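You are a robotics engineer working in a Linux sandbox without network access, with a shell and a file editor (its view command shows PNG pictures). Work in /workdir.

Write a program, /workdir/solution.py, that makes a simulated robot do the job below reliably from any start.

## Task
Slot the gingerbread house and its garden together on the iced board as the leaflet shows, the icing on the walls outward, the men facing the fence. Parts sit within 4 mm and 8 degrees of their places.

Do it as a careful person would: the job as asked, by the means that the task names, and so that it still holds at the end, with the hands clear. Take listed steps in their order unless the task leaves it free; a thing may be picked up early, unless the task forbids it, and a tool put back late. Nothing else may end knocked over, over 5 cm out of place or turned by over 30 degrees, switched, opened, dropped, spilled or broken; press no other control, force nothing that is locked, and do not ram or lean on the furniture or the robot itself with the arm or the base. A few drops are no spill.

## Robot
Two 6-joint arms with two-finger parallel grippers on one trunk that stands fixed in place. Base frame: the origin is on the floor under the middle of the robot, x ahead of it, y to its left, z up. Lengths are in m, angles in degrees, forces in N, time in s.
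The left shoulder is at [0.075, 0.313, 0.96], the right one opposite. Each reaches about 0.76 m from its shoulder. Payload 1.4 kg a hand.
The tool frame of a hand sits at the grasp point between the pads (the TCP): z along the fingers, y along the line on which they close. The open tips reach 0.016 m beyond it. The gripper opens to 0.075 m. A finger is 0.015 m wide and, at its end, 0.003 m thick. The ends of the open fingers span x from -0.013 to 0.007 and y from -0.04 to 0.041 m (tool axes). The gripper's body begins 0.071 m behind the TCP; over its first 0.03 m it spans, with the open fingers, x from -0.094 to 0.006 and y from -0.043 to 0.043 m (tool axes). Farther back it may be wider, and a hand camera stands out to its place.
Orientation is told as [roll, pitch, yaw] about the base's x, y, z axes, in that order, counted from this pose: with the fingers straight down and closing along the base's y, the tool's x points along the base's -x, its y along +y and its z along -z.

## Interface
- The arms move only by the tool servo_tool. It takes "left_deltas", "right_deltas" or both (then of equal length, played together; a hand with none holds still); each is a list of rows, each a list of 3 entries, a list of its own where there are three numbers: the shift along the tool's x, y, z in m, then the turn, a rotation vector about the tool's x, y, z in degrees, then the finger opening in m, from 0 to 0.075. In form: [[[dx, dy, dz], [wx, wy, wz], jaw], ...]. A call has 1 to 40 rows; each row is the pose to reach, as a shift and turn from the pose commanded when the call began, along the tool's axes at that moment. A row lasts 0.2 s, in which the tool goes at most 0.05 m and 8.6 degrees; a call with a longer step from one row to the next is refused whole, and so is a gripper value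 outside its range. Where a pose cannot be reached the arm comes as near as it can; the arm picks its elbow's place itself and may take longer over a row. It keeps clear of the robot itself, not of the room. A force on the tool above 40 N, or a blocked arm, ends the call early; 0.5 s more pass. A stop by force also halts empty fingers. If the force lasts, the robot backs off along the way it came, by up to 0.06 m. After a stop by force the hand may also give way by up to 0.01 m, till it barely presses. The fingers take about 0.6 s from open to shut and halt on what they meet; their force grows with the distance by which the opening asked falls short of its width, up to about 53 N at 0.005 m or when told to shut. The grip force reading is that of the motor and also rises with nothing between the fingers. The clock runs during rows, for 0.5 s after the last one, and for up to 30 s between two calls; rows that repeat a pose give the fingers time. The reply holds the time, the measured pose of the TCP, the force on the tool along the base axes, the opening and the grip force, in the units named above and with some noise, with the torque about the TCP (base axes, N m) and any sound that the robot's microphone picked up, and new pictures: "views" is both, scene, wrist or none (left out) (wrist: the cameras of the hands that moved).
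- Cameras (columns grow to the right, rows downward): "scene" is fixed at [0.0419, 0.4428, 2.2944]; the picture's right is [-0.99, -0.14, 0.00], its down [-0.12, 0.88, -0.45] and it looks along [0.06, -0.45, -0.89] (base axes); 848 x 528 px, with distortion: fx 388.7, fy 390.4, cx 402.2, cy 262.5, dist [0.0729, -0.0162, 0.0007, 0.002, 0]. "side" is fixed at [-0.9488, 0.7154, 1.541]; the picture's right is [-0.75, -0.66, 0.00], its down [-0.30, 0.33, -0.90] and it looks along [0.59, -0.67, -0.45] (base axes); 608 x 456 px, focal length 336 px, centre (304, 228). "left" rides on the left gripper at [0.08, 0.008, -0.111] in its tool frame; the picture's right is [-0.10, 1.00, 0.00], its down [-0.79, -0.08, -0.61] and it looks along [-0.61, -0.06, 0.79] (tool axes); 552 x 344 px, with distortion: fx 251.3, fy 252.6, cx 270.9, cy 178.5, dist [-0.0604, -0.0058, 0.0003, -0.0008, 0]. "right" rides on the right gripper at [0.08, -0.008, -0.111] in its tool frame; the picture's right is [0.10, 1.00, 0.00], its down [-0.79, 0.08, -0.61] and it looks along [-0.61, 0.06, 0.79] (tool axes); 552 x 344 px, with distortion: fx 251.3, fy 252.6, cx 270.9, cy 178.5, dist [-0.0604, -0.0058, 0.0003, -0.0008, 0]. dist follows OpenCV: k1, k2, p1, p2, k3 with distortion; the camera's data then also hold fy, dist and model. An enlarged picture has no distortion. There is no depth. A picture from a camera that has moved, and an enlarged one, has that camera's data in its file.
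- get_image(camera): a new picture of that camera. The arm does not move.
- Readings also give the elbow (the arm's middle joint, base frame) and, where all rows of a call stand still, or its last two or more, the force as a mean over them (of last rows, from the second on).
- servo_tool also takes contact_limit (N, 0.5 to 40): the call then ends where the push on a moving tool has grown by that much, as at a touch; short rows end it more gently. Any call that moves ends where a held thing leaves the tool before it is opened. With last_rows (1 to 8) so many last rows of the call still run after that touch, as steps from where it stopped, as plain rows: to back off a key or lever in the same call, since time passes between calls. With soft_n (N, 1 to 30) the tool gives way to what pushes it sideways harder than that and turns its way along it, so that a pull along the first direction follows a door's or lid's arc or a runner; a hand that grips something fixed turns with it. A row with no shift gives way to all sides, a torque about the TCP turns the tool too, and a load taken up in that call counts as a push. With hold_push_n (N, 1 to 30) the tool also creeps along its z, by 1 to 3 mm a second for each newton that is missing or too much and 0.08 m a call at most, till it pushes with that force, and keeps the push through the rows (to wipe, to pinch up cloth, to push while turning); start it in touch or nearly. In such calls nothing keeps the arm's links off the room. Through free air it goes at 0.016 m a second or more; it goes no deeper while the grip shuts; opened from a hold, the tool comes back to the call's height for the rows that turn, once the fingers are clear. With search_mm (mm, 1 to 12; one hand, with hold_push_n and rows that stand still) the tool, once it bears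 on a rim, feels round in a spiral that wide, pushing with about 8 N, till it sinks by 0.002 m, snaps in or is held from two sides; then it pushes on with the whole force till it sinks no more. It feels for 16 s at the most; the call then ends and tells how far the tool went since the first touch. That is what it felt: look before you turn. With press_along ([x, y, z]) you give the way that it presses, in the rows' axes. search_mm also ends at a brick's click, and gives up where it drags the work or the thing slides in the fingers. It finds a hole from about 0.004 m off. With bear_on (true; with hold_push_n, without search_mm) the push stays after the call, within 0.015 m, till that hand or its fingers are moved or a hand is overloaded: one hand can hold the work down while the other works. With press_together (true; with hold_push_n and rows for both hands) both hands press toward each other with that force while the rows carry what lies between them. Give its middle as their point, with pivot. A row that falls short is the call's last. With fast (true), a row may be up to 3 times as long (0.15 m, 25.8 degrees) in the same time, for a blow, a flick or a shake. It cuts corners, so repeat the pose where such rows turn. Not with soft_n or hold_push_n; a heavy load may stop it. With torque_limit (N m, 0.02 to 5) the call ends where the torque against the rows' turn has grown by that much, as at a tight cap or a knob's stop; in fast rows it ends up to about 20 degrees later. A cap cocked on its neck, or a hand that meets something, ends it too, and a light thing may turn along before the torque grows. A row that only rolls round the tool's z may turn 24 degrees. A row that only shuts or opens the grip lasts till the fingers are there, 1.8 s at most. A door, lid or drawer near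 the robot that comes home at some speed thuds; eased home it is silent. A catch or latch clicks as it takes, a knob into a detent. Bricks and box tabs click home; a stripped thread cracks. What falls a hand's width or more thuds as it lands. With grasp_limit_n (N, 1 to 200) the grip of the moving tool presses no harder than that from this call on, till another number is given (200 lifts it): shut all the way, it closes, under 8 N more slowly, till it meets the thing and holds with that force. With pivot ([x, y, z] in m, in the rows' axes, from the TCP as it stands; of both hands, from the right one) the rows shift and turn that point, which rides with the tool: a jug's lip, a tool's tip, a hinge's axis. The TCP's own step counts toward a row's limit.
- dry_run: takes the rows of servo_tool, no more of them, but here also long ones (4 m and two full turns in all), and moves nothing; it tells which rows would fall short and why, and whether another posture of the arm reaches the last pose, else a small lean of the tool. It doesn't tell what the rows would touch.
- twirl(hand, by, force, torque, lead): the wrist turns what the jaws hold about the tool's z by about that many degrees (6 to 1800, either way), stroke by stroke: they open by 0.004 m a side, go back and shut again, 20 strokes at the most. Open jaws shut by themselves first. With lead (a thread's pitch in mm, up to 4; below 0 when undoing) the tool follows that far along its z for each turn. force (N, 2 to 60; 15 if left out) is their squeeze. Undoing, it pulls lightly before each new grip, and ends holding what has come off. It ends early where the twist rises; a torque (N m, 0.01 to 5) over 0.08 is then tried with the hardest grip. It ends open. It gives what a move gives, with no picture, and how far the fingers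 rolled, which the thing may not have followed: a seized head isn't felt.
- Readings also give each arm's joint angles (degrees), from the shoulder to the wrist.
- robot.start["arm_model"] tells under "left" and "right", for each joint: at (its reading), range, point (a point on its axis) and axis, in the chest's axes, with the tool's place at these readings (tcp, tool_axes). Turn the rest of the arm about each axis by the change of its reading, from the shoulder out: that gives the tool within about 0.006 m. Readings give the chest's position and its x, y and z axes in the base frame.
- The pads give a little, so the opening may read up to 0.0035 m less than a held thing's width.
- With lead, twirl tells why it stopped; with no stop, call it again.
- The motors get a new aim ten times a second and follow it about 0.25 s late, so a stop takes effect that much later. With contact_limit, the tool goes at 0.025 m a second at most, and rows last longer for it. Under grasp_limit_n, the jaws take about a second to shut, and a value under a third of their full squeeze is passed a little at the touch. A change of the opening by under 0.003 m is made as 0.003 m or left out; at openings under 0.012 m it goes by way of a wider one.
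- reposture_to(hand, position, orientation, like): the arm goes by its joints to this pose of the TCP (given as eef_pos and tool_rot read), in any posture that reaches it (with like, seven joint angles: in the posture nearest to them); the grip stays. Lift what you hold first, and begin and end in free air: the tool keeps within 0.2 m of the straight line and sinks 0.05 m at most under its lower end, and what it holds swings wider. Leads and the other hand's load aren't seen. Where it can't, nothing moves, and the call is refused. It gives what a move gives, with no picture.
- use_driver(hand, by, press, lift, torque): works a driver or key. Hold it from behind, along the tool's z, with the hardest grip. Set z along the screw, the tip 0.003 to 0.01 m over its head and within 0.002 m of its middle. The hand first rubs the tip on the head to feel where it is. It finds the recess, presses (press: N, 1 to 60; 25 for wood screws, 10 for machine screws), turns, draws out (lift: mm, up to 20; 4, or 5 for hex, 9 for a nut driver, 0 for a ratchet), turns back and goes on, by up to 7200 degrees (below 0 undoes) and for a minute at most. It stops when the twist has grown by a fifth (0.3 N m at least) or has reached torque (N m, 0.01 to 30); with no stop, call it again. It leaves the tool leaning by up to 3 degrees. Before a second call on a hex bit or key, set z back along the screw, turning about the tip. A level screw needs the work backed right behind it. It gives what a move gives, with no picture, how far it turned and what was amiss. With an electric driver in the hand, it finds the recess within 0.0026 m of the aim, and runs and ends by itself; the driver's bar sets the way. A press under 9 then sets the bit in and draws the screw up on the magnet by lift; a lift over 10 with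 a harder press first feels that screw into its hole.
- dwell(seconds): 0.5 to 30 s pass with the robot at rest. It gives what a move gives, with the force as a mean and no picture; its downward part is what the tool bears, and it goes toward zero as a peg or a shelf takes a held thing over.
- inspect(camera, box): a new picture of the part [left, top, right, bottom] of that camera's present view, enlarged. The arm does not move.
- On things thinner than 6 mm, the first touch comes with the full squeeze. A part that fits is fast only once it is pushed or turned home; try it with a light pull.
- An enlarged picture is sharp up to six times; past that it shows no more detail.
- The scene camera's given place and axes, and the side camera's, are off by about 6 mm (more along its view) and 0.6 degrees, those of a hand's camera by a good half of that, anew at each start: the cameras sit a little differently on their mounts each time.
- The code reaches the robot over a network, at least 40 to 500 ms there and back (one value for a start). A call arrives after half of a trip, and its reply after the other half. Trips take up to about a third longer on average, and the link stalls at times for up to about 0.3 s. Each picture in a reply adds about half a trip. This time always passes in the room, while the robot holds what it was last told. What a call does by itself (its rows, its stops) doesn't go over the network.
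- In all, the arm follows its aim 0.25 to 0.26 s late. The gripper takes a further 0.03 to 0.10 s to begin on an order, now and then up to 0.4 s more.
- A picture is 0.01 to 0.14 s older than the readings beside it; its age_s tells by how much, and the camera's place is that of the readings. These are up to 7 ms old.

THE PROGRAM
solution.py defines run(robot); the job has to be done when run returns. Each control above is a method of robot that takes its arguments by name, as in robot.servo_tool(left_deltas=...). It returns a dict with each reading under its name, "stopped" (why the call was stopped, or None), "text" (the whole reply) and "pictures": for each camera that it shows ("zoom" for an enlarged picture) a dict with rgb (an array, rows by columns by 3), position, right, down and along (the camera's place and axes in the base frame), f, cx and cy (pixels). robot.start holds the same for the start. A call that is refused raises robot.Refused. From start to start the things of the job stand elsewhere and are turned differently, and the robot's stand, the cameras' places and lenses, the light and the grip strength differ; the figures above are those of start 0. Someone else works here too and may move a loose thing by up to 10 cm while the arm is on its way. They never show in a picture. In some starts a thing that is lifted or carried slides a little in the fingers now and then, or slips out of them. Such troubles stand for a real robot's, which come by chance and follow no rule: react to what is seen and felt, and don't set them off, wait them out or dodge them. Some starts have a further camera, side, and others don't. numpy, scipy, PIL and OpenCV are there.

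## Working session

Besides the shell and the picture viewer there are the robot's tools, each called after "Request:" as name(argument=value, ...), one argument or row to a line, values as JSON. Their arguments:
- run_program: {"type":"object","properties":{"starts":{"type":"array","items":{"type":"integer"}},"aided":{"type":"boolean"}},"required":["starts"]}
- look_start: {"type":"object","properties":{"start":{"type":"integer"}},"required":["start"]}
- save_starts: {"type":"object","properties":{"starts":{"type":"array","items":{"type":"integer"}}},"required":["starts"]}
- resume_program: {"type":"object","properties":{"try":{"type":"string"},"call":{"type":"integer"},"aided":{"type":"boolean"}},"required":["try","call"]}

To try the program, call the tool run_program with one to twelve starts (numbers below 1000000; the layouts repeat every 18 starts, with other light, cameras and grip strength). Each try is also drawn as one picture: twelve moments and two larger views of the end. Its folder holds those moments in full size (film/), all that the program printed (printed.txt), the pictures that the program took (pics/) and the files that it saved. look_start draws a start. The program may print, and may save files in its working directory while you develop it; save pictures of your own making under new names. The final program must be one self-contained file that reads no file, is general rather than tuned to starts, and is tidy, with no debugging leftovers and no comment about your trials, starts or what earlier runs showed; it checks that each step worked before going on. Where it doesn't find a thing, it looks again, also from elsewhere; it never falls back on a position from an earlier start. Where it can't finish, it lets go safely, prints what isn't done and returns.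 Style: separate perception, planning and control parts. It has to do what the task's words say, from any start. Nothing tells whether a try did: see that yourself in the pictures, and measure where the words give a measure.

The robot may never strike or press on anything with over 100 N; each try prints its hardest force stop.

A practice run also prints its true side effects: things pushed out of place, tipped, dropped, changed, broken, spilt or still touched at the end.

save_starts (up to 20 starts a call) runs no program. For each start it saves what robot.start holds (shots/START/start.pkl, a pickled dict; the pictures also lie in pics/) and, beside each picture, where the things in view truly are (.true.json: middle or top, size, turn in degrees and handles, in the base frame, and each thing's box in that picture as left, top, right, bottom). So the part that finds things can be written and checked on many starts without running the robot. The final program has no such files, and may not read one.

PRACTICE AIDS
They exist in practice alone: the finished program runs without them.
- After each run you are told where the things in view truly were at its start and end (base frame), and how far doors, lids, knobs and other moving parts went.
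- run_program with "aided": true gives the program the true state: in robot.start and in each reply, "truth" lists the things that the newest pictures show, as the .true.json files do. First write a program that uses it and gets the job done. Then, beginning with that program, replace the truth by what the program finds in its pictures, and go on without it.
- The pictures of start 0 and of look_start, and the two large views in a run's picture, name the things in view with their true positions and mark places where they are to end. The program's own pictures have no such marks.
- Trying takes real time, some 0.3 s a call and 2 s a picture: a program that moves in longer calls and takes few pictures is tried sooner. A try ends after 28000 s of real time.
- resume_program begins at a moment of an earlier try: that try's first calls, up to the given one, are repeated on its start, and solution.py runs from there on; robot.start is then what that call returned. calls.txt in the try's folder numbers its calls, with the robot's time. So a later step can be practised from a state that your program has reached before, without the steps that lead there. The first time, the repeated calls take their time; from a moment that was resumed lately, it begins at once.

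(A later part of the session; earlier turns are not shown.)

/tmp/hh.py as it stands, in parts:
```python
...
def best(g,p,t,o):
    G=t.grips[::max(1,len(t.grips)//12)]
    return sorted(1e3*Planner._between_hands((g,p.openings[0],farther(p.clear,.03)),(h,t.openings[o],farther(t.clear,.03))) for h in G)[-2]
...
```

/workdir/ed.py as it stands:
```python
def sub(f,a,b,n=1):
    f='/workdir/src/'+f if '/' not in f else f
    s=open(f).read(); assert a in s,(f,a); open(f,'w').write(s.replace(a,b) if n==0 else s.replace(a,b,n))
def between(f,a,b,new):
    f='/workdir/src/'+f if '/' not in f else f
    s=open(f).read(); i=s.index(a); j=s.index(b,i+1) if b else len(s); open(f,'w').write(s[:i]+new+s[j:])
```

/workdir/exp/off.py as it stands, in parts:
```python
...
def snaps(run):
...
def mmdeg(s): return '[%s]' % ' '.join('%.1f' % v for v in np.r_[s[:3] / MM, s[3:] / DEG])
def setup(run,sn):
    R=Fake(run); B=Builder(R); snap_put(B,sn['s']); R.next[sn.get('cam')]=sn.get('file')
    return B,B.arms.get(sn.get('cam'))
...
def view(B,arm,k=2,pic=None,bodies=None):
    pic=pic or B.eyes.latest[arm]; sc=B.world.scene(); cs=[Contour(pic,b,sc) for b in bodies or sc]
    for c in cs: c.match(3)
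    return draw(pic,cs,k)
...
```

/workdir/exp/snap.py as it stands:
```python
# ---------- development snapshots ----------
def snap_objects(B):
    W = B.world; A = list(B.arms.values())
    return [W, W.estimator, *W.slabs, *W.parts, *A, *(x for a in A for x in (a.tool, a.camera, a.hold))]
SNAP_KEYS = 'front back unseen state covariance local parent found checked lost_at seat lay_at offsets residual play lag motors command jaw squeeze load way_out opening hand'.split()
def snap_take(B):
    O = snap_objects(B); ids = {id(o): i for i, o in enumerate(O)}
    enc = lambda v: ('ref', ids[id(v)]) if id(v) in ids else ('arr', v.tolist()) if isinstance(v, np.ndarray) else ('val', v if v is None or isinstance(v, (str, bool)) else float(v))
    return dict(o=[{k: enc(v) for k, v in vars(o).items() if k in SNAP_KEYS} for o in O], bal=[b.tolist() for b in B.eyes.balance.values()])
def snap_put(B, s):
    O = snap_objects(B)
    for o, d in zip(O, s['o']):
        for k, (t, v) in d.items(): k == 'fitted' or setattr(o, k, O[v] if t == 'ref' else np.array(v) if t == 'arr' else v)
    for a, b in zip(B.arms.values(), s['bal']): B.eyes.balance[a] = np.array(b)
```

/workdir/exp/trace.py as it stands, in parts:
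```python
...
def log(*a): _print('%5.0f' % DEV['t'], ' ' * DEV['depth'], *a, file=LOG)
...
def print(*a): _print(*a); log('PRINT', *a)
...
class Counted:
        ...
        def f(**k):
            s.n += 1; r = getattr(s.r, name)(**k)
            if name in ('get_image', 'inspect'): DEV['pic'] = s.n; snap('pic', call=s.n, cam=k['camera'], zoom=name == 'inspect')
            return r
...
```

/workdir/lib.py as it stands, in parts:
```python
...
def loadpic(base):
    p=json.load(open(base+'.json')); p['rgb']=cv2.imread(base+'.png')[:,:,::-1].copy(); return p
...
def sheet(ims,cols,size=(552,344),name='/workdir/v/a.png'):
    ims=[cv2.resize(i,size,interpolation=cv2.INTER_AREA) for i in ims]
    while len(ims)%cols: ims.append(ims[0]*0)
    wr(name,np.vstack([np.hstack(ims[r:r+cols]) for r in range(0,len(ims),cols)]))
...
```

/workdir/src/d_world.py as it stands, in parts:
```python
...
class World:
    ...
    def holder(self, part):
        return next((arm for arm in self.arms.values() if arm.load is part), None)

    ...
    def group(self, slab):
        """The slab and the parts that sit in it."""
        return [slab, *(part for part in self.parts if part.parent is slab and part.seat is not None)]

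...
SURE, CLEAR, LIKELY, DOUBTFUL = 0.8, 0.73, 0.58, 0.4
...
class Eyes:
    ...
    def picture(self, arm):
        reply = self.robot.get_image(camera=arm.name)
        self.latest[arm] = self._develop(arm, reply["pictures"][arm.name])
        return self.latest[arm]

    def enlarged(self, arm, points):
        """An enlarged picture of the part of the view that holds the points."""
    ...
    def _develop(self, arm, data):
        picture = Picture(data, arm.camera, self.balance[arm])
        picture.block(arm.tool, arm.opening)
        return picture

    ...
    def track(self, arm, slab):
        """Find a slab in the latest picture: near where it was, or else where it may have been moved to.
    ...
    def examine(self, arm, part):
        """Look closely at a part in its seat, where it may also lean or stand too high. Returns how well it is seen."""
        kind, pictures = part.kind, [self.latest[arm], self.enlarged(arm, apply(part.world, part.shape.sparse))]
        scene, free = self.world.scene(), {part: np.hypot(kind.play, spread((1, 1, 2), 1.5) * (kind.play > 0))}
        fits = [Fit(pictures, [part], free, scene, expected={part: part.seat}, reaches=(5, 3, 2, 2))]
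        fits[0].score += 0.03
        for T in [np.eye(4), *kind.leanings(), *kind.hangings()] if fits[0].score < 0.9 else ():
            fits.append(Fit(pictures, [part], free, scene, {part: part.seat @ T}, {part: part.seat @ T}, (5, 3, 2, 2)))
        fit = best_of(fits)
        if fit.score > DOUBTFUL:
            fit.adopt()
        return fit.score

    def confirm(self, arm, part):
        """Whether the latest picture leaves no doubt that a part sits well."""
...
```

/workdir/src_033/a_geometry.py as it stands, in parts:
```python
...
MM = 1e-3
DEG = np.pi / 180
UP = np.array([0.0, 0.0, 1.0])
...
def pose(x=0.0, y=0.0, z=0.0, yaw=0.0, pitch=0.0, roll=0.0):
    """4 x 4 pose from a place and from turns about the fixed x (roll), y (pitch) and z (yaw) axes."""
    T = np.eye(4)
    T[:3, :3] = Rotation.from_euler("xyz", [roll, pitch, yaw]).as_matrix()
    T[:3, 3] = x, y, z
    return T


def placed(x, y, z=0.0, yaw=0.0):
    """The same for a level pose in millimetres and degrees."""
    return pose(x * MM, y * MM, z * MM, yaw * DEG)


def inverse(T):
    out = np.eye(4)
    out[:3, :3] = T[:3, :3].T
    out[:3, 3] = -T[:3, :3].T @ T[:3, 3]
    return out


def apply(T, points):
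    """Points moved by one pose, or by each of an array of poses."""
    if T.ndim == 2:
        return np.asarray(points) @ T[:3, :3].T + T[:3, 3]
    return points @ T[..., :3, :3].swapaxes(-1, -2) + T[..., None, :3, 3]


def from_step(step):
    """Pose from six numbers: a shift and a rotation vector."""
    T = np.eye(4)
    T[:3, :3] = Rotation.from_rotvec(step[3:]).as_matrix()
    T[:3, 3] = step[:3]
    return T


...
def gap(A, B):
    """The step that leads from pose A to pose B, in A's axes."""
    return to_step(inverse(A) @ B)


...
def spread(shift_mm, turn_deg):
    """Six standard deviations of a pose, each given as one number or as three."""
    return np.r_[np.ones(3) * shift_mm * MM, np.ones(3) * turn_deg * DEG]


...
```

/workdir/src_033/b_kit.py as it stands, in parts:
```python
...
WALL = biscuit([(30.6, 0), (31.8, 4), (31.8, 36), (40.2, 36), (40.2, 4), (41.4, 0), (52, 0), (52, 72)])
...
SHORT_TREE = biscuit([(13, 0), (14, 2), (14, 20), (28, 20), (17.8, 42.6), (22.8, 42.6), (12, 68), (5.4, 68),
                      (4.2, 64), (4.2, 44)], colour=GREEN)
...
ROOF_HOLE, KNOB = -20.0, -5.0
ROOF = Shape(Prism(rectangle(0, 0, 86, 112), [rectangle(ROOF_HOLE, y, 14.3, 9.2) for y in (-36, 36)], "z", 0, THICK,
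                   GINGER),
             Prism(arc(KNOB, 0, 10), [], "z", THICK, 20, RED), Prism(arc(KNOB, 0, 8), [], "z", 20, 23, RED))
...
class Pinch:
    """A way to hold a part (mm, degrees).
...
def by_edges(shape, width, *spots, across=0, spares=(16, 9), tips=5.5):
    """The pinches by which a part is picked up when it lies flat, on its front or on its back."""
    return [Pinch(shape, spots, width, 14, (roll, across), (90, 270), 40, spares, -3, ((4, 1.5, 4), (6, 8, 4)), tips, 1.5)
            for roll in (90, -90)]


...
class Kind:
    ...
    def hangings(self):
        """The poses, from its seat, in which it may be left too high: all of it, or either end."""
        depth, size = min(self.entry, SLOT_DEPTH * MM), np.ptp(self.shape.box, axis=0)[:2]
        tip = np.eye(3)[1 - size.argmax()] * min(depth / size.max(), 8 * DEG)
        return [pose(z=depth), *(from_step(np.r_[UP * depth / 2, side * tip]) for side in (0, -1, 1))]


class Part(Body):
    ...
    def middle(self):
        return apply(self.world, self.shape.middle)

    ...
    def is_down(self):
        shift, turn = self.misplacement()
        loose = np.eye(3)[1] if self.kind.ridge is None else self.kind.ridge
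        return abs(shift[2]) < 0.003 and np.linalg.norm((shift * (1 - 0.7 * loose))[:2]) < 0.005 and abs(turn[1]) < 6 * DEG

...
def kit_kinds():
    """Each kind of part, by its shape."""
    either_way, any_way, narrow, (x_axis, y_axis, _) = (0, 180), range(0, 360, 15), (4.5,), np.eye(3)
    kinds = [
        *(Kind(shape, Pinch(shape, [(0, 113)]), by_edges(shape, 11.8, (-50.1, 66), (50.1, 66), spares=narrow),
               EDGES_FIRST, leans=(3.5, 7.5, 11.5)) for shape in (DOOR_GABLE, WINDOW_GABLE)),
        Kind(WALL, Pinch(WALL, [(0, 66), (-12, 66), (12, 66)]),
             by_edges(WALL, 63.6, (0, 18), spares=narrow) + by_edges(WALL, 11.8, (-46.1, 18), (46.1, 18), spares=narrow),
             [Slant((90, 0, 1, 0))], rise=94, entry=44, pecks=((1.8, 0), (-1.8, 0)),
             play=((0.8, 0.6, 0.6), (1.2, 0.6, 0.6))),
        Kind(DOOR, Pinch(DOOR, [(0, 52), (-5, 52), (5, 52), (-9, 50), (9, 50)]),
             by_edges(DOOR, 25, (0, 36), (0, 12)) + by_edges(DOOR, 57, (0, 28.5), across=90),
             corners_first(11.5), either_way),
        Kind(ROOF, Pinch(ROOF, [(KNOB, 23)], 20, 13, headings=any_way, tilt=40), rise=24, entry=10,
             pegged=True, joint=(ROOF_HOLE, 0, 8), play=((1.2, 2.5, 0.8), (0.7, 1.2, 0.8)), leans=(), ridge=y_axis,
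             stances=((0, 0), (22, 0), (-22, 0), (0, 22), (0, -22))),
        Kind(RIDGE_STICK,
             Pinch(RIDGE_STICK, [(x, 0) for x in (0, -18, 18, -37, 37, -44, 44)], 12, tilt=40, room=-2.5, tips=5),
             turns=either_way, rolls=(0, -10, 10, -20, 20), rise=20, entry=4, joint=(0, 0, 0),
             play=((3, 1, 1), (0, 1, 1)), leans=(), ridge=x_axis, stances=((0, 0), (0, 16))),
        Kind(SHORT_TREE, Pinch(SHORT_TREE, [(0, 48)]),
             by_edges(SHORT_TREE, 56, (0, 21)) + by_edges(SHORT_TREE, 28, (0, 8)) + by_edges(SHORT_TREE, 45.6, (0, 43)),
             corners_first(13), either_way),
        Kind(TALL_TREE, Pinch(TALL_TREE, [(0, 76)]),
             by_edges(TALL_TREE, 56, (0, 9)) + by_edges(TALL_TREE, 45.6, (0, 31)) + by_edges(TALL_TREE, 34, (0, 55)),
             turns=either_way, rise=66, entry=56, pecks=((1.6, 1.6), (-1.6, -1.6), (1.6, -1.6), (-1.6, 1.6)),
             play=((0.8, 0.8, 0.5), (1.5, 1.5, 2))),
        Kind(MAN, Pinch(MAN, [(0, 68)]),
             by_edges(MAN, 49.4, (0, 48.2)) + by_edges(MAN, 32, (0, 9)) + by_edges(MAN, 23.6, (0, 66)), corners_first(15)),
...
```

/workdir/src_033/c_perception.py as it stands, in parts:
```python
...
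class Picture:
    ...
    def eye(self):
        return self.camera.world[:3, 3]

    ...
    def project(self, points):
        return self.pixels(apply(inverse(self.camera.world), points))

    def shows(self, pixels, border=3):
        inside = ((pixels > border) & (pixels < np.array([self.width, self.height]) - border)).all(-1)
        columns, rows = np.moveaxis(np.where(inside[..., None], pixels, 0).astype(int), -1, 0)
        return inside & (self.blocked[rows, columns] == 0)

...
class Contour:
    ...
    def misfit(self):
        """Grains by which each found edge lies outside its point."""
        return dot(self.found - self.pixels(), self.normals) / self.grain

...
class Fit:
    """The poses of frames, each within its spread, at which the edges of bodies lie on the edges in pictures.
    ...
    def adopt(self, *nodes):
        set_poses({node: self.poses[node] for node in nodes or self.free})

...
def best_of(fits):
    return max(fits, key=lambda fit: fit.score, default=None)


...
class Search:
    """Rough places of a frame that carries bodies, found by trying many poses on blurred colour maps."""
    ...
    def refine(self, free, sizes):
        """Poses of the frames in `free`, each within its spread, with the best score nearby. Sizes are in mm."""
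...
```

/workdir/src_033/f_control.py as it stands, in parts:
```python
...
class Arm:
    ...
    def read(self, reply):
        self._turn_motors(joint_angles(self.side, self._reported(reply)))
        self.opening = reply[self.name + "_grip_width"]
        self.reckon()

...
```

```bash
cd /workdir; cat ed.py; cat > /tmp/e1.py <<'E'
from ed import *
K='src/b_kit.py'
sub(K,'''by_edges(shape, 11.8, (-50.1, 66), (50.1, 66), spares=narrow),
               EDGES_FIRST, leans=(3.5, 7.5, 11.5))''','''by_edges(shape, 71.6, (0, 60), (0, 72), spares=(3.4,)),
               EDGES_FIRST, leans=(3.5, 7.5, 11.5))''')
sub(K,'''(12, 66)]),
             by_edges(WALL, 63.6, (0, 18), spares=narrow) + by_edges(WALL, 11.8, (-46.1, 18), (46.1, 18), spares=narrow),
''','''(12, 66)]), by_edges(WALL, 63.6, (0, 18), (0, 10), spares=(4.5,)),
''')
sub(K,'either_way, any_way, narrow, (x_axis, y_axis, _) = (0, 180), range(0, 360, 15), (4.5,), np.eye(3)','either_way, any_way, (x_axis, y_axis, _) = (0, 180), range(0, 360, 15), np.eye(3)')
sub(K,'Pinch(SHORT_TREE, [(0, 48)])','Pinch(SHORT_TREE, [(0, 48), (-17, 42), (17, 42)])')
sub(K,'''    """The pinches by which a part is picked up when it lies flat, on its front or on its back."""''','''    """The pinches by which a part is picked up when it lies flat, on its front or on its back. They span much of it,
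    as a narrow pinch would squash it out of shape."""''')
sub(K,'''        """The poses, from its seat, in which it may be left too high: all of it, or either end."""
''','''        """The poses, from its seat, in which it may be left too high: all of it, or either end. A roof that is on
        just one of its pegs may also have swung down about that."""
''')
sub(K,'''        return [pose(z=depth), *(from_step(np.r_[UP * depth / 2, side * tip]) for side in (0, -1, 1))]
''','''        swings = [placed(ROOF_HOLE, 36 * side) @ pose(yaw=side * swing * DEG, roll=-side * lift * DEG)
                  @ placed(-ROOF_HOLE, -36 * side)
                  for side in (-1, 1) for swing, lift in ((6, 8), (13, 8), (20, 8), (20, 0), (27, 0)) if self.pegged]
        return [pose(z=depth), *(from_step(np.r_[UP * depth / 2, side * tip]) for side in (0, -1, 1)), *swings]
''')
E
PYTHONPATH=. python /tmp/e1.py; cat > /tmp/t2.py <<'E'
exec(open('/workdir/exp/off.py').read())
run='/workdir/runs/033_start2'; S=snaps(run)
ims=[]
for sn in [s for s in S if s['tag']=='pic' and not s['zoom'] and 962<s['t']<982]:
    B,arm=setup(run,sn); W=B.world; part=W.parts[5]
    B.eyes.picture(arm); print(sn['t'],B.eyes.track(arm,W.board))
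    kind=part.kind; pictures=[B.eyes.latest[arm],B.eyes.enlarged(arm,apply(part.world,part.shape.sparse))]
    scene, free = W.scene(), {part: np.hypot(kind.play, spread((1, 1, 2), 1.5) * (kind.play > 0))}
    print(' '.join('%.2f'%Fit(pictures,[part],free,scene,{part:part.seat@T},{part:part.seat@T},(5,3,2,2)).score for T in kind.hangings()))
    for sp in (spread((10,10,4),(4,4,12)),):
        st=Search(pictures[0],part,[part],scene).refine({part:sp},(9,6,3)); f=Fit(pictures,[part],{part:spread(3,3)},scene,st,st); print('search %.2f'%f.score,mmdeg(gap(part.seat,f.poses[part])))
    print(B.eyes.examine(arm,part),mmdeg(gap(part.seat,part.local)),part.is_down())
    ims.append(view(B,arm,2,pictures[1],[part]))
sheet(ims,3)
E
OMP_NUM_THREADS=1 timeout 400 python /tmp/t2.py
```

```text
def sub(f,a,b,n=1):
    f='/workdir/src/'+f if '/' not in f else f
    s=open(f).read(); assert a in s,(f,a); open(f,'w').write(s.replace(a,b) if n==0 else s.replace(a,b,n))
def between(f,a,b,new):
    f='/workdir/src/'+f if '/' not in f else f
    s=open(f).read(); i=s.index(a); j=s.index(b,i+1) if b else len(s); open(f,'w').write(s[:i]+new+s[j:])
967.1 True
0.19 0.17 0.15 0.18 0.10 0.10 0.07 0.09 0.07 0.18 0.32 0.12 0.09 0.11
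search 0.27 [4.8 1.2 2.6 -5.1 8.7 17.8]
0.31560490940970193 [0.0 0.0 0.0 0.0 0.0 0.0] True
973.7 True
0.11 0.12 0.12 0.14 0.13 0.11 0.07 0.09 0.07 0.18 0.45 0.13 0.16 0.14
search 0.64 [8.8 2.4 5.4 -5.9 1.6 14.1]
0.4530281354315689 [8.0 5.0 5.3 -6.9 -0.0 14.4] False
980.5 True
0.11 0.14 0.09 0.10 0.07 0.07 0.07 0.06 0.06 0.15 0.31 0.13 0.18 0.09
search 0.50 [8.3 2.4 -1.3 -5.9 8.5 15.3]
0.30612244897959184 [0.0 0.0 0.0 0.0 0.0 0.0] True
```

View /workdir/v/a.png

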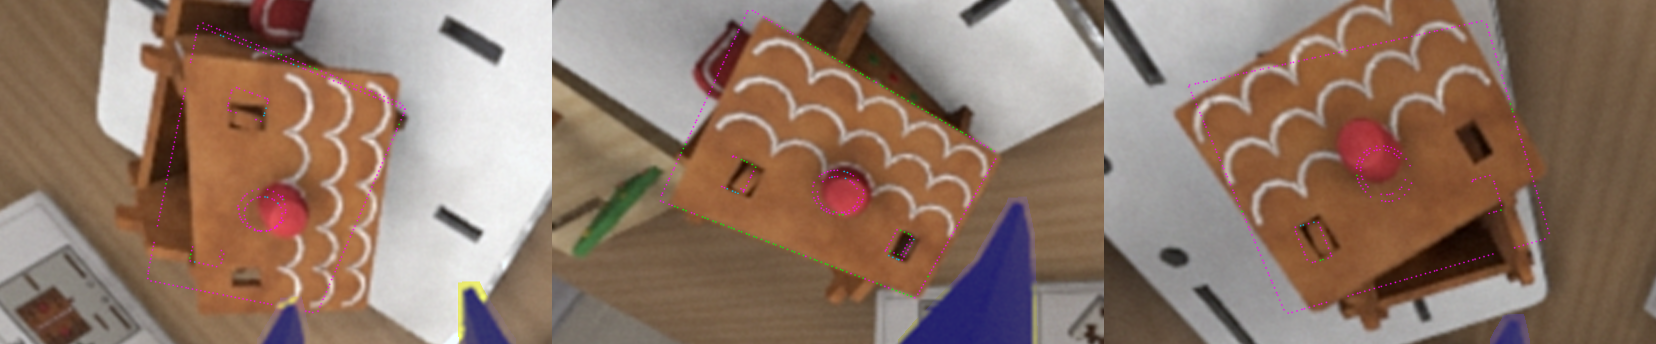

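```bash
cd /workdir; cat > /tmp/t2.py <<'E'
exec(open('/workdir/exp/off.py').read())
run='/workdir/runs/033_start2'; S=snaps(run)
ims=[]
for sn in [s for s in S if s['tag']=='pic' and not s['zoom'] and (962<s['t']<982 or 1106<s['t']<1135)][:6]:
    B,arm=setup(run,sn); W=B.world; part=W.parts[5]; part.parent,part.local,part.seat,part.found=W.board,part.goal,part.goal,True
    B.eyes.picture(arm); print(sn['t'],B.eyes.track(arm,W.board))
    kind=part.kind; pictures=[B.eyes.latest[arm],B.eyes.enlarged(arm,apply(part.world,part.shape.sparse))]
    scene=W.scene(); best=None
    for T in (np.eye(4),*[placed(ROOF_HOLE,36*s)@pose(yaw=s*14*DEG,roll=-s*7*DEG)@placed(-ROOF_HOLE,-36*s) for s in (-1,1)]):
        part.local=part.seat@T
        for sp,sizes in ((spread(4,5),(6,3)),(spread(6,7),(9,6,3))):
            t=time.process_time()
            st=Search(pictures[1],part,[part],scene).refine({part:sp},sizes); f=Fit(pictures,[part],{part:sp},scene,st,reaches=(8,5,3,2,2,2)); print('   search %.2f'%f.score,mmdeg(gap(part.seat,f.poses[part])),'%.1fs'%(time.process_time()-t))
            if best is None or f.score>best.score: best=f
    best.adopt()
    ims.append(view(B,arm,2,pictures[1],[part]))
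sheet(ims,3)
E
OMP_NUM_THREADS=1 timeout 400 python /tmp/t2.py
```

```text
967.1 True
   search 0.31 [6.0 -0.5 1.1 -7.0 5.5 15.2] 0.1s
   search 0.33 [4.9 0.8 3.1 -5.6 5.5 17.2] 0.1s
   search 0.17 [9.3 0.2 2.0 5.5 -2.5 -21.7] 0.1s
   search 0.16 [6.5 2.1 3.6 7.0 0.5 -25.7] 0.1s
   search 0.29 [5.4 3.0 5.6 -5.4 3.6 18.7] 0.1s
   search 0.31 [4.3 2.8 6.1 -4.4 7.3 18.0] 0.1s
973.7 True
   search 0.76 [8.3 1.4 3.3 -5.9 2.6 13.8] 0.1s
   search 0.72 [8.4 1.4 3.5 -5.8 2.5 13.8] 0.1s
   search 0.22 [9.6 2.8 3.1 5.6 -2.5 -11.5] 0.1s
   search 0.16 [9.4 0.2 1.7 4.2 -1.0 -10.4] 0.1s
   search 0.75 [8.3 1.4 3.4 -6.1 2.6 13.9] 0.1s
   search 0.75 [8.3 1.4 3.4 -6.1 2.6 13.9] 0.1s
980.5 True
   search 0.43 [7.1 1.3 1.7 -8.3 7.4 13.4] 0.1s
   search 0.54 [8.6 1.4 -0.2 -9.3 8.4 13.2] 0.1s
   search 0.18 [7.3 1.7 7.0 3.9 1.8 -19.0] 0.1s
   search 0.18 [3.2 3.6 4.4 7.6 17.3 -19.5] 0.1s
   search 0.64 [9.4 2.1 3.3 -7.5 1.8 13.9] 0.1s
   search 0.54 [8.5 1.6 -0.0 -8.7 8.3 13.9] 0.1s
1114.6 True
   search 0.22 [2.2 2.6 -1.3 -0.0 1.6 7.7] 0.1s
   search 0.30 [5.7 3.1 5.7 -11.1 8.3 9.7] 0.1s
   search 0.19 [9.0 4.7 6.5 4.4 0.2 -16.6] 0.1s
   search 0.28 [6.2 3.7 4.1 0.1 -7.3 9.9] 0.1s
   search 0.42 [8.7 5.7 3.4 -7.0 1.1 14.2] 0.1s
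   search 0.38 [6.3 5.1 1.7 -8.5 9.3 14.6] 0.1s
1120.9 True
   search 0.54 [8.7 6.0 2.3 -7.3 7.6 14.6] 0.1s
   search 0.56 [9.1 6.4 1.4 -6.6 7.4 15.0] 0.1s
   search 0.45 [9.8 4.5 3.6 -11.3 4.1 12.5] 0.1s
   search 0.50 [9.1 5.6 2.0 -8.7 7.0 13.9] 0.1s
   search 0.58 [9.1 6.5 1.5 -6.5 7.3 15.1] 0.1s
   search 0.57 [9.0 6.4 1.5 -6.6 7.4 15.1] 0.1s
1126.5 True
   search 0.67 [10.2 5.5 2.7 -5.6 3.1 15.3] 0.1s
   search 0.64 [9.9 5.7 3.0 -5.1 3.6 15.8] 0.1s
   search 0.22 [11.9 5.6 2.3 5.9 -1.2 -16.7] 0.1s
   search 0.27 [11.6 6.0 3.3 5.7 -1.9 -18.5] 0.1s
   search 0.68 [10.0 5.7 3.1 -5.3 3.3 15.7] 0.1s
   search 0.68 [10.0 5.7 3.1 -5.3 3.3 15.7] 0.1s
```

View /workdir/v/a.png

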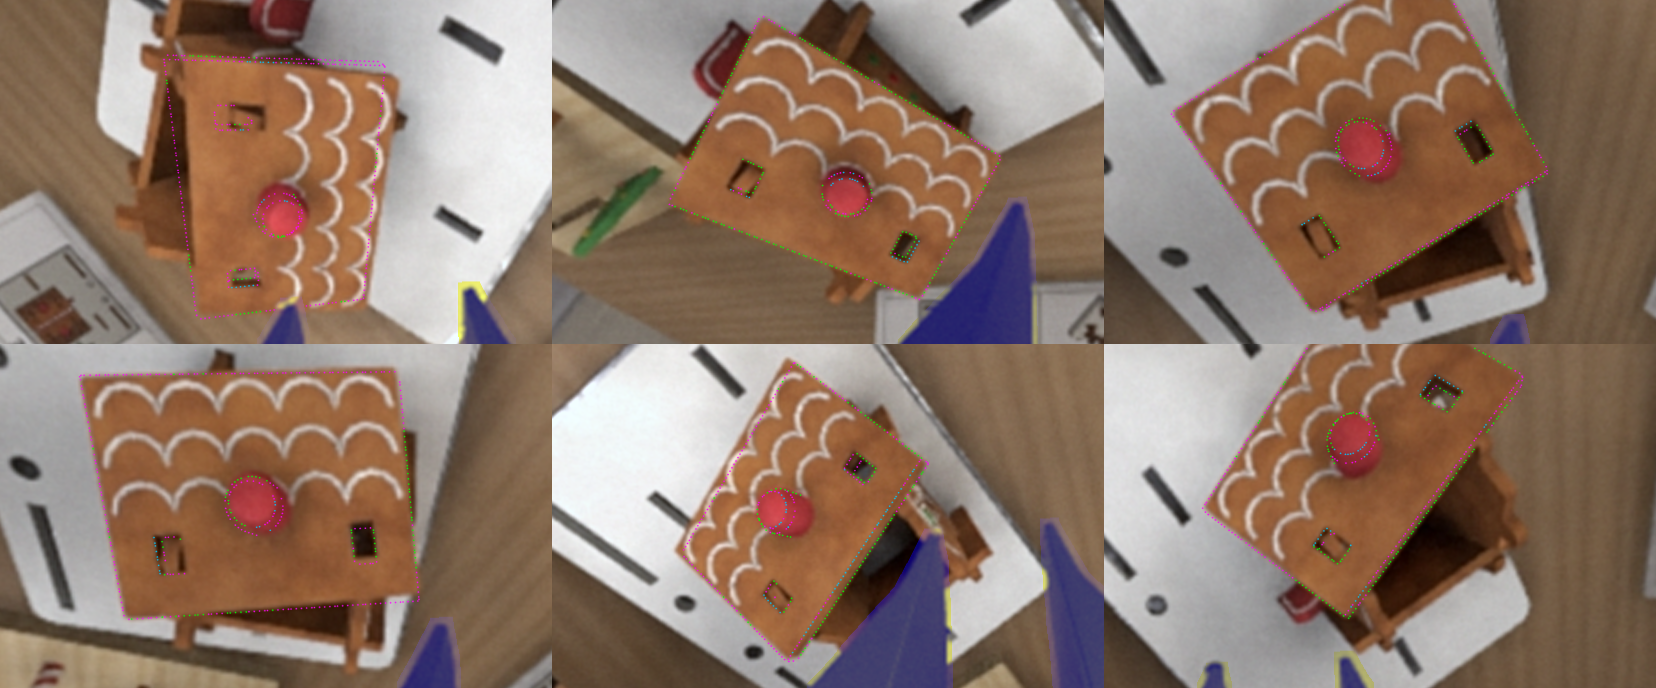

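```bash
cd /workdir; cat > exp/knob.py <<'E'
import sys,glob,re
for pat in sys.argv[1:]:
  for run in sorted(glob.glob('/workdir/runs/%s_start*'%pat)):
    out=[];cur=None
    for l in open(run+'/log.txt'):
        m=re.search(r'> carry (left roof|right roof|\w+ \w+|door) (\w+)',l)
        if m: cur=m.group(1) if 'roof' in m.group(1) else None; cur and out.append('|'+cur[0].upper())
        if not cur: continue
        m=re.search(r'(set_jaw|shut)  ([\d.]+)',l)
        if m and 15<float(m.group(2))<21: out.append(m.group(2))
        m=re.search(r'align .* roof board True ([\d.-]+)',l)
        if m: out.append('a'+m.group(1))
        if '> sweep' in l: out.append('SW')
        m=re.search(r'work_home  (True|False)',l)
        if m: out.append(m.group(1)[0])
        m=re.search(r'examine \w+ %s ([\d.]+)'%cur,l)
        if m and out[-1][0]!='e': out.append('e'+m.group(1))
    print(run.split('/')[-1].replace('_start','/'),' '.join(out)[:200])
E
python exp/knob.py 033 030 028
```

```text
033/108 |L 19.9 19.7 a0.84 a0.80 T e0.99 |R 19.7 19.7 a0.90 SW T e0.85
033/109 |L 19.9 19.6 a0.85 a0.82 SW T e0.70 |R 19.6 19.5 a0.72 a0.71 SW T e0.99
033/114 |L 19.8 19.8 a0.87 T |L 20.0 19.6 a0.90 a0.75 SW T e0.95 |R 19.8 19.8 a0.72 a-1.00 SW T e0.93 19.8 19.6 e0.97
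033/116 |L 20.1 19.6 a0.89 T e0.73 |R 19.8 19.6 a0.73 a0.76 T e0.97
033/117 |L 20.0 19.5 a0.88 a0.89 T e0.96 |R 19.5 19.5 a0.73 a0.73 SW T e0.98
033/118 |L 20.4 19.6 a0.81 a0.71 T e0.95 |R 20.0 19.2 a0.78 a0.71 SW T e0.98
033/120 |L 19.9 19.5 a0.78 a0.82 T e0.96 |R 19.9 19.9 a0.74 a0.72 T e0.90
033/121 |L 20.2 19.4 a0.86 a0.76 SW T e0.94 |R 19.7 19.7 a0.70 a0.67 T e0.96
033/123 |L 19.8 19.5 a0.87 a0.84 T e0.96 |R 20.1 19.8 a0.73 a0.70 T e0.99
033/14 
033/2 |L 19.7 19.2 a0.74 a0.58 SW T e0.27
033/4 |L 19.7 19.7 a0.80 a0.86 SW T e0.95 |R 20.0 19.7 a0.75 a0.70 SW F 20.0 19.4 |R a0.79 a0.71 SW T e0.93
030/13 |L 19.8 19.5 a0.86 a0.88 T e0.97 |R 20.2 19.8 a0.67 a0.68 T e0.96
030/14 |L 19.9 19.5 a0.75 a0.73 F |L a0.77 a0.70 F |L a0.72 a0.71 T e0.52 |R 19.8 19.6 a0.88 a0.82 F |R a0.79 a0.77 F |R a0.77 a0.79 F |R a0.79 a0.88 F |R a0.81 a0.83 F |R a0.75 a0.78 F |R a0.79 a0.79 F |R a
030/17 |L 19.5 19.5 a0.76 a0.77 F |L a0.81 a0.90 T e0.95 |R 19.9 19.9 a0.82 a0.70 T e0.98
030/2 |L 19.4 19.4 a0.79 a0.74 F |L a0.73 a0.70 F |L a0.69 a0.73 F |L a0.66 a0.72 F |L a0.62 a0.65 F |L a0.75 a0.64 T e0.13
030/4 
030/8 |L 20.0 19.7 a0.84 a0.90 T e0.95 |R 19.4 19.1 a0.70 a0.67 F |R a0.69 a0.72 F |R a0.66 a0.74 T e0.84
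028/11 |L 19.8 a0.88 a0.82 T e0.93 |R 19.8 a0.86 T e0.71
028/13 |L 20.2 a0.91 a0.83 T e0.94 |R 19.8 a0.87 a0.82 T e0.93
028/16 |L 19.8 a0.63 a0.42 T e0.93 |R 19.8 a0.68 a0.91 T e0.97
028/2 |L 20.0 a0.77 a0.62 T e0.97 |R 20.0 a0.75 a0.71 F |R a0.74 a0.67 F |R a0.73 a0.70 T e0.99
028/5 |L 19.9 a0.83 a0.86 T e0.92 |R 19.6 a0.75 a0.80 T e0.64
028/7 |L 19.6 a0.89 a0.79 T e0.95 |R 19.8 a0.81 a0.73 T e0.97
```

```bash
cd /workdir; sed -n '/^class Prism/,/^class Body/p' src/a_geometry.py | head -150
```

```text
class Prism:
    """A flat outline with holes (mm), drawn out along one axis from `low` to `high` (mm)."""

    AXES = {"z": np.eye(3), "y": np.array([[1.0, 0, 0], [0, 0, 1], [0, 1, 0]]),
            "x": np.array([[0.0, 1, 0], [0, 0, 1], [1, 0, 0]])}

    def __init__(self, outline, holes, axis, low, high, colour):
        self.rings = [self._wound(outline, 1)] + [self._wound(hole, -1) for hole in holes]
        self.axes = self.AXES[axis]
        self.low, self.high, self.colour = low * MM, high * MM, colour
        self.starts = np.vstack(self.rings)
        self.sides = np.vstack([np.roll(ring, -1, 0) - ring for ring in self.rings])
        self.box = np.array([[*self.starts.min(0), self.low], [*self.starts.max(0), self.high]])

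    @staticmethod
    def _wound(ring, sense):
        ring = np.array(ring, float) * MM
        after = np.roll(ring, -1, 0)
        area = np.sum(ring[:, 0] * after[:, 1] - ring[:, 1] * after[:, 0])
        return ring if area * sense > 0 else ring[::-1]

    def edges(self):
        """Each convex edge as (start, end, normal of one face, normal of the other, is a hole's edge)."""
        for number, ring in enumerate(self.rings):
            after = np.roll(ring, -1, 0)
            along = unit(after - ring)
            normals = np.c_[along[:, 1], -along[:, 0], np.zeros(len(ring))]
            for i in range(len(ring)):
                found = [([*ring[i], level], [*after[i], level], cap * UP, normals[i])
                         for level, cap in ((self.low, -1), (self.high, 1))]
                if np.cross(normals[i - 1], normals[i])[2] > 1e-3:
                    found.append(([*ring[i], self.low], [*ring[i], self.high], normals[i - 1], normals[i]))
                for edge in found:
                    yield (*(np.array(edge) @ self.axes), number > 0)

    def _covers(self, flat):
        """Whether points of the outline's plane lie on the material."""
        rel = flat[:, None, :] - self.starts
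        rise = self.sides[:, 1]
        spans = (rel[..., 1] < 0) != (rel[..., 1] < rise)
        left = rel[..., 0] < self.sides[:, 0] * rel[..., 1] / np.where(rise == 0, 1, rise)
        return (spans & left).sum(1) % 2 == 1

    def hides(self, eye, points):
        """Whether the prism lies between the eye and each point."""
        eye, rays = self.axes @ eye, (points - eye) @ self.axes.T
        ends = (self.box[:, None, :] - eye) / np.where(np.abs(rays) < 1e-9, 1e-9, rays)
        enter, leave = np.maximum(ends.min(0).max(1), 0), np.minimum(ends.max(0).min(1), 1)
        hidden = enter < leave
        if hidden.any():
            first = eye[:2] + rays[hidden, :2] * enter[hidden, None]
            run = rays[hidden, :2] * (leave - enter)[hidden, None]
            rel = self.starts - first[:, None, :]
            det = run[:, None, 0] * self.sides[:, 1] - run[:, None, 1] * self.sides[:, 0]
            det = np.where(np.abs(det) < 1e-15, 1e-15, det)
            on_run = (rel[..., 0] * self.sides[:, 1] - rel[..., 1] * self.sides[:, 0]) / det
            on_side = (rel[..., 0] * run[:, None, 1] - rel[..., 1] * run[:, None, 0]) / det
            crosses = ((on_run >= 0) & (on_run <= 1) & (on_side >= 0) & (on_side <= 1)).any(1)
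            hidden[hidden] = crosses | self._covers(first + run / 2)
        return hidden

    def distance(self, points):
        """How far each point is from the prism; negative inside."""
        local = points @ self.axes.T
        rel = local[:, None, :2] - self.starts
        share = np.clip((rel * self.sides).sum(2) / (self.sides ** 2).sum(1), 0, 1)
        flat = np.linalg.norm(rel - share[..., None] * self.sides, axis=2).min(1)
        flat = np.where(self._covers(local[:, :2]), -flat, flat)
        deep = np.maximum(self.low - local[:, 2], local[:, 2] - self.high)
        return np.hypot(np.maximum(flat, 0), np.maximum(deep, 0)) + np.minimum(np.maximum(flat, deep), 0)


class Shape:
    """Prisms that make one rigid thing, with points strung along its edges for matching to pictures."""

    def __init__(self, *prisms, spacing=1.0):
        self.prisms = prisms
        rows, colours = [], []
        for prism in prisms:
            for start, end, first, second, in_hole in prism.edges():
                length = np.linalg.norm(end - start)
                count = max(1, int(length / (spacing * MM)))
                for k in range(count):
                    share = (k + 0.5) / count
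                    rows.append(np.r_[start + (end - start) * share, (end - start) / length, first, second,
                                      in_hole, min(share, 1 - share) * length, length / count])
                    colours.append(prism.colour)
        rows = np.array(rows)
        self.points, self.along, self.first, self.second = (rows[:, k:k + 3] for k in (0, 3, 6, 9))
        self.in_hole, self.to_corner, self.pitch = rows[:, 12] > 0, rows[:, 13], rows[:, 14]
        self.colours = np.array(colours)
        corners = np.vstack([prism.box @ prism.axes for prism in prisms])
        self.box = np.array([corners.min(0), corners.max(0)])
        self.middle, self.sparse = self.box.mean(0), self.points[::max(1, len(self.points) // 150)]

    def distance(self, points):
        return np.min([prism.distance(points) for prism in self.prisms], axis=0)


class Body:
```

```bash
cd /workdir; cat > /tmp/t3.py <<'E'
exec(open('/workdir/exp/off.py').read())
def squashed(shape,axis,s):
    n=copy.copy(shape); M=np.eye(3)+(s-1)*np.outer(axis,axis); n.points=shape.points@M; return n
for name in sys.argv[1:]:
  run='/workdir/runs/'+name; S=[s for s in snaps(run) if s['tag']=='pic']
  for idx in (5,6):
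    axis=None; out=[]; n=0
    for k,sn in enumerate(S):
        o=sn['s']['o']; d=o[5+idx]
        if sn['zoom'] or d['parent'][0]!='ref': continue
        held=d['parent'][1]>22
        if not held and (axis is None or d['seat'][0]!='arr'): continue
        B,arm=setup(run,sn); W=B.world; part=W.parts[idx]
        if held:
            axis=W.holder(part).held[1,:3]; continue
        if not (k+1<len(S) and S[k+1]['zoom']): continue
        B.eyes.picture(arm)
        if not B.eyes.track(arm,W.board): continue
        z=B.eyes._develop(arm,loadpic(S[k+1]['file'])); pictures=[B.eyes.latest[arm],z]; scene=W.scene()
        if not z.shows(z.project(part.middle[None]))[0]: continue
        st=Search(z,part,[part],scene).refine({part:spread(6,7)},(9,6,3)); sc=[]
        for s in (1.02,1,.99,.98,.97,.96,.94):
            part.shape=squashed(ROOF,axis,s)
            f=best_of(Fit(pictures,[part],{part:spread(5,5)},scene,e,reaches=(8,5,3,2,2,2)) for e in (st,()))
            r=np.concatenate([np.minimum(np.abs(c.misfit()),1.5)[(c.strength>.1)&~c.crease] for c in f.contours if len(c.points)]) if 0 else 0
            sc.append('%.2f'%f.score)
        part.shape=ROOF
        print(name,part.name,'%.0f'%sn['t'],'axis %.0f'%(np.arctan2(axis[1],axis[0])/DEG%180),' '.join(sc),flush=True); n+=1
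        if n==(3 if name.endswith('start2') else 1): break
E
OMP_NUM_THREADS=1 timeout 550 python /tmp/t3.py 033_start2 033_start118 033_start108 033_start109 033_start121 033_start4 033_start120 033_start123 033_start117
```

```text
033_start2 left roof 967 axis 61 0.75 0.91 0.89 0.90 0.86 0.78 0.71
033_start2 left roof 974 axis 61 0.73 0.91 0.91 0.91 0.82 0.78 0.68
033_start2 left roof 980 axis 61 0.79 0.92 0.92 0.92 0.86 0.83 0.69
033_start118 left roof 714 axis 75 0.87 0.93 0.92 0.73 0.72 0.74 0.77
033_start118 right roof 796 axis 119 0.88 0.95 0.94 0.89 0.82 0.75 0.74
033_start108 left roof 773 axis 60 0.89 0.96 0.92 0.84 0.79 0.71 0.71
033_start108 right roof 834 axis 150 0.85 0.84 0.86 0.87 0.86 0.78 0.77
033_start109 left roof 537 axis 30 0.87 0.91 0.84 0.87 0.87 0.79 0.75
033_start109 right roof 611 axis 90 0.86 0.96 0.94 0.82 0.80 0.78 0.78
033_start121 left roof 821 axis 15 0.87 0.91 0.91 0.74 0.69 0.65 0.72
033_start121 right roof 884 axis 90 0.74 0.93 0.85 0.74 0.76 0.78 0.76
033_start4 left roof 851 axis 15 0.82 0.92 0.95 0.93 0.91 0.89 0.89
033_start4 right roof 1017 axis 117 0.90 0.91 0.92 0.93 0.90 0.91 0.91
033_start120 left roof 622 axis 135 0.84 0.93 0.92 0.87 0.82 0.81 0.63
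033_start120 right roof 686 axis 119 0.81 0.91 0.91 0.88 0.86 0.77 0.69
033_start123 left roof 706 axis 59 0.89 0.93 0.91 0.90 0.82 0.77 0.72
033_start123 right roof 768 axis 90 0.87 0.96 0.96 0.96 0.94 0.93 0.76
033_start117 left roof 502 axis 30 0.87 0.93 0.91 0.86 0.84 0.80 0.79
033_start117 right roof 574 axis 105 0.87 0.95 0.95 0.87 0.72 0.82 0.78
```

```bash
cd /workdir; cat > /tmp/e2.py <<'E'
from ed import *
K='src/b_kit.py'
sub(K,''' or either end. A roof that is on
        just one of its pegs may also have swung down about that."""''',''' or either end."""''')
between(K,'        swings = [placed(ROOF_HOLE','        return [pose(z=depth)','')
sub(K,', *swings]',']')
W='src/d_world.py'
sub(W,'''        """Look closely at a part in its seat, where it may also lean or stand too high. Returns how well it is seen."""
''','''        """Look closely at a part in its seat, where it may also lean, stand too high or hang askew on one peg.
        Returns how well it is seen."""
''')
sub(W,'''{part: part.seat @ T}, (5, 3, 2, 2)))
        fit = best_of(fits)
''','''{part: part.seat @ T}, (5, 3, 2, 2)))
        if kind.pegged and best_of(fits).score < CLEAR:
            start = Search(pictures[1], part, [part], scene).refine({part: spread(6, 7)}, (9, 6, 3))
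            fits.append(Fit(pictures, [part], {part: spread(5, 5)}, scene, start))
            fits[-1].score -= 0.08
        fit = best_of(fits)
''')
E
PYTHONPATH=. python /tmp/e2.py; cat > /tmp/t4.py <<'E'
exec(open('/workdir/exp/off.py').read())
holes=np.array([[ROOF_HOLE,-36,0],[ROOF_HOLE,36,0]])*MM
for name in sys.argv[1:]:
  run='/workdir/runs/'+name; S=[s for s in snaps(run) if s['tag']=='pic']
  for k,sn in enumerate(S):
    o=sn['s']['o']
    if sn['zoom'] or not any(o[5+i]['parent'][0]=='ref' and o[5+i]['parent'][1]>22 for i in (5,6)): continue
    if k+1<len(S) and S[k+1]['t']-sn['t']<1.5 or sn['t']-S[k-1]['t']<1.5: continue
    B,arm=setup(run,sn); W=B.world; part=arm.load
    if part is None: continue
    B.eyes.picture(arm)
    if not B.eyes.track(arm,W.board): continue
    pictures=[B.eyes.latest[arm]]; scene=W.scene(); h0=arm.hold.local; p0=part.world
    def off(f):
        arm.hold.local=f.poses[arm.hold]; d=apply(inverse(p0)@part.world,holes)-holes; arm.hold.local=h0; return '%.2f %s'%(f.score,' '.join('%4.1f'%v for v in d.ravel()/MM))
    f0=Fit(pictures,[part],{arm.hold:spread((0.3, 0.7, 0.3), (0.8, 0.3, 0.8))},scene)
    slip=spread((3,.7,3),(2,3,3))
    f1=best_of(Fit(pictures,[part],{arm.hold:slip},scene,e) for e in ((),Search(pictures[0],arm.hold,[part],scene).refine({arm.hold:slip},(5,3))))
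    print(name[9:],part.name[0],'%.0f'%sn['t'],off(f0),'|',off(f1),mmdeg(gap(h0,f1.poses[arm.hold])),flush=True)
E
OMP_NUM_THREADS=1 timeout 550 python /tmp/t4.py 033_start{2,118,108,109,121,4,120,123,117,114,116}
```

```text
2 l 928 0.57  0.2  0.2 -0.2 -0.0  0.2  0.1 | 0.75  0.9 -1.0 -1.8  0.1 -1.0 -0.3 [-1.0 -1.0 1.0 -1.2 0.4 -0.6]
118 l 696 0.71  0.1  0.2  0.1  0.1  0.2  0.0 | 0.83 -0.3 -0.1 -0.5 -0.4 -0.1 -1.2 [0.0 -0.1 1.1 -0.8 -1.0 -0.1]
118 r 760 0.71 -0.1  0.1 -0.1  0.0  0.1  0.4 | 0.91 -0.5  0.6 -1.8  0.5  0.6  1.3 [-0.3 0.7 0.3 2.0 0.8 1.5]
108 l 752 0.80 -0.0  0.0  0.1 -0.0  0.0 -0.0 | 0.94 -1.0  0.4 -1.2 -0.3  0.4 -1.4 [-0.7 0.1 1.3 -0.2 0.1 0.6]
109 l 500 0.82  0.4  0.2 -0.3 -0.1  0.2  0.0 | 0.85  0.3  0.4 -1.0 -0.3  0.4 -0.2 [-0.2 -0.2 0.6 0.2 -0.6 -0.5]
109 r 580 0.69 -0.1 -0.0 -0.1  0.0 -0.0  0.2 | 0.78 -0.6 -0.9 -0.9 -0.9 -0.9 -2.3 [-0.2 0.4 1.9 -1.1 -1.2 -0.2]
121 l 783 0.76  0.1  0.1 -0.1 -0.3  0.1 -0.0 | 0.83  0.3  0.5 -1.0 -0.5  0.5  0.6 [-0.2 -0.1 0.3 -0.1 -1.3 -0.6]
121 r 868 0.67 -0.1  0.1  0.1  0.1  0.1  0.1 | 0.85 -0.6 -0.6 -0.8 -0.6 -0.6 -1.3 [-0.1 0.5 1.3 -0.4 -1.1 0.0]
4 l 815 0.86 -0.7  0.0  0.3 -0.4  0.0 -0.1 | 0.86 -0.4 -0.2  0.2 -0.2 -0.2 -0.7 [0.0 0.1 0.5 1.2 -0.5 0.2]
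4 r 894 0.70  0.0  0.1 -0.2 -0.3  0.1  0.1 | 0.82  0.4 -0.1 -1.2  0.3 -0.1 -1.7 [-0.2 0.0 1.3 0.6 -0.2 -0.1]
4 r 991 0.72 -0.0  0.0 -0.1 -0.3  0.0  0.0 | 0.86  0.4 -0.2 -1.2  0.4 -0.2 -1.9 [-0.1 0.0 1.4 0.9 -0.3 -0.1]
120 l 604 0.83 -0.0 -0.0 -0.1  0.2 -0.0 -0.5 | 0.79 -0.1 -0.1 -0.4  0.1 -0.1 -0.8 [-0.1 -0.1 0.5 -0.4 0.0 0.2]
120 r 667 0.69 -0.1  0.1 -0.0  0.1  0.1 -0.1 | 0.78 -0.7  0.4 -1.3  0.1  0.4 -0.2 [-0.5 -0.0 0.6 0.6 0.3 0.9]
123 l 686 0.83  0.0 -0.1  0.1 -0.0 -0.1 -0.1 | 0.87 -0.2 -0.1 -0.3 -0.2 -0.1 -0.8 [0.1 -0.1 0.7 -0.7 -0.4 -0.0]
123 r 752 0.69 -0.0 -0.1 -0.2  0.0 -0.1  0.1 | 0.93 -0.5 -0.8 -1.0 -0.6 -0.8 -1.1 [-0.2 0.8 1.3 -0.1 -0.9 -0.1]
117 l 485 0.87 -0.0  0.1 -0.3 -0.4  0.1 -0.0 | 0.90 -0.1 -0.1 -0.7 -0.5 -0.1  0.0 [0.2 0.1 0.6 -0.5 -1.0 -0.3]
117 r 541 0.69  0.2 -0.2 -0.0 -0.3 -0.2 -0.3 | 0.82  0.7  0.4 -0.8  0.7  0.4  0.3 [1.4 0.3 0.8 1.3 -1.5 -0.1]
114 l 224 0.56 -0.0 -0.6  0.0  0.3 -0.6 -0.1 | 0.88 -1.1 -0.3 -2.8 -0.0 -0.4 -3.0 [0.4 -0.3 3.3 -1.2 0.9 0.9]
114 l 764 0.78 -0.0 -0.0  0.1 -0.5 -0.0  0.1 | 0.79  0.3  0.5 -1.0 -0.5  0.5 -0.2 [-0.4 -0.2 0.7 -0.4 -0.7 -0.6]
114 r 842 0.29 -0.0 -0.2 -0.1  0.0 -0.2 -0.0 | 0.88 -1.6  0.3 -3.5  2.6  0.1 -4.6 [1.1 0.2 4.5 -1.2 -1.2 3.4]
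116 r 808 0.74 -0.0  0.0 -0.0  0.0  0.0  0.1 | 0.91 -0.5  0.5 -1.5 -0.3  0.5 -0.3 [-0.0 -0.1 1.1 1.1 -0.6 0.2]
```

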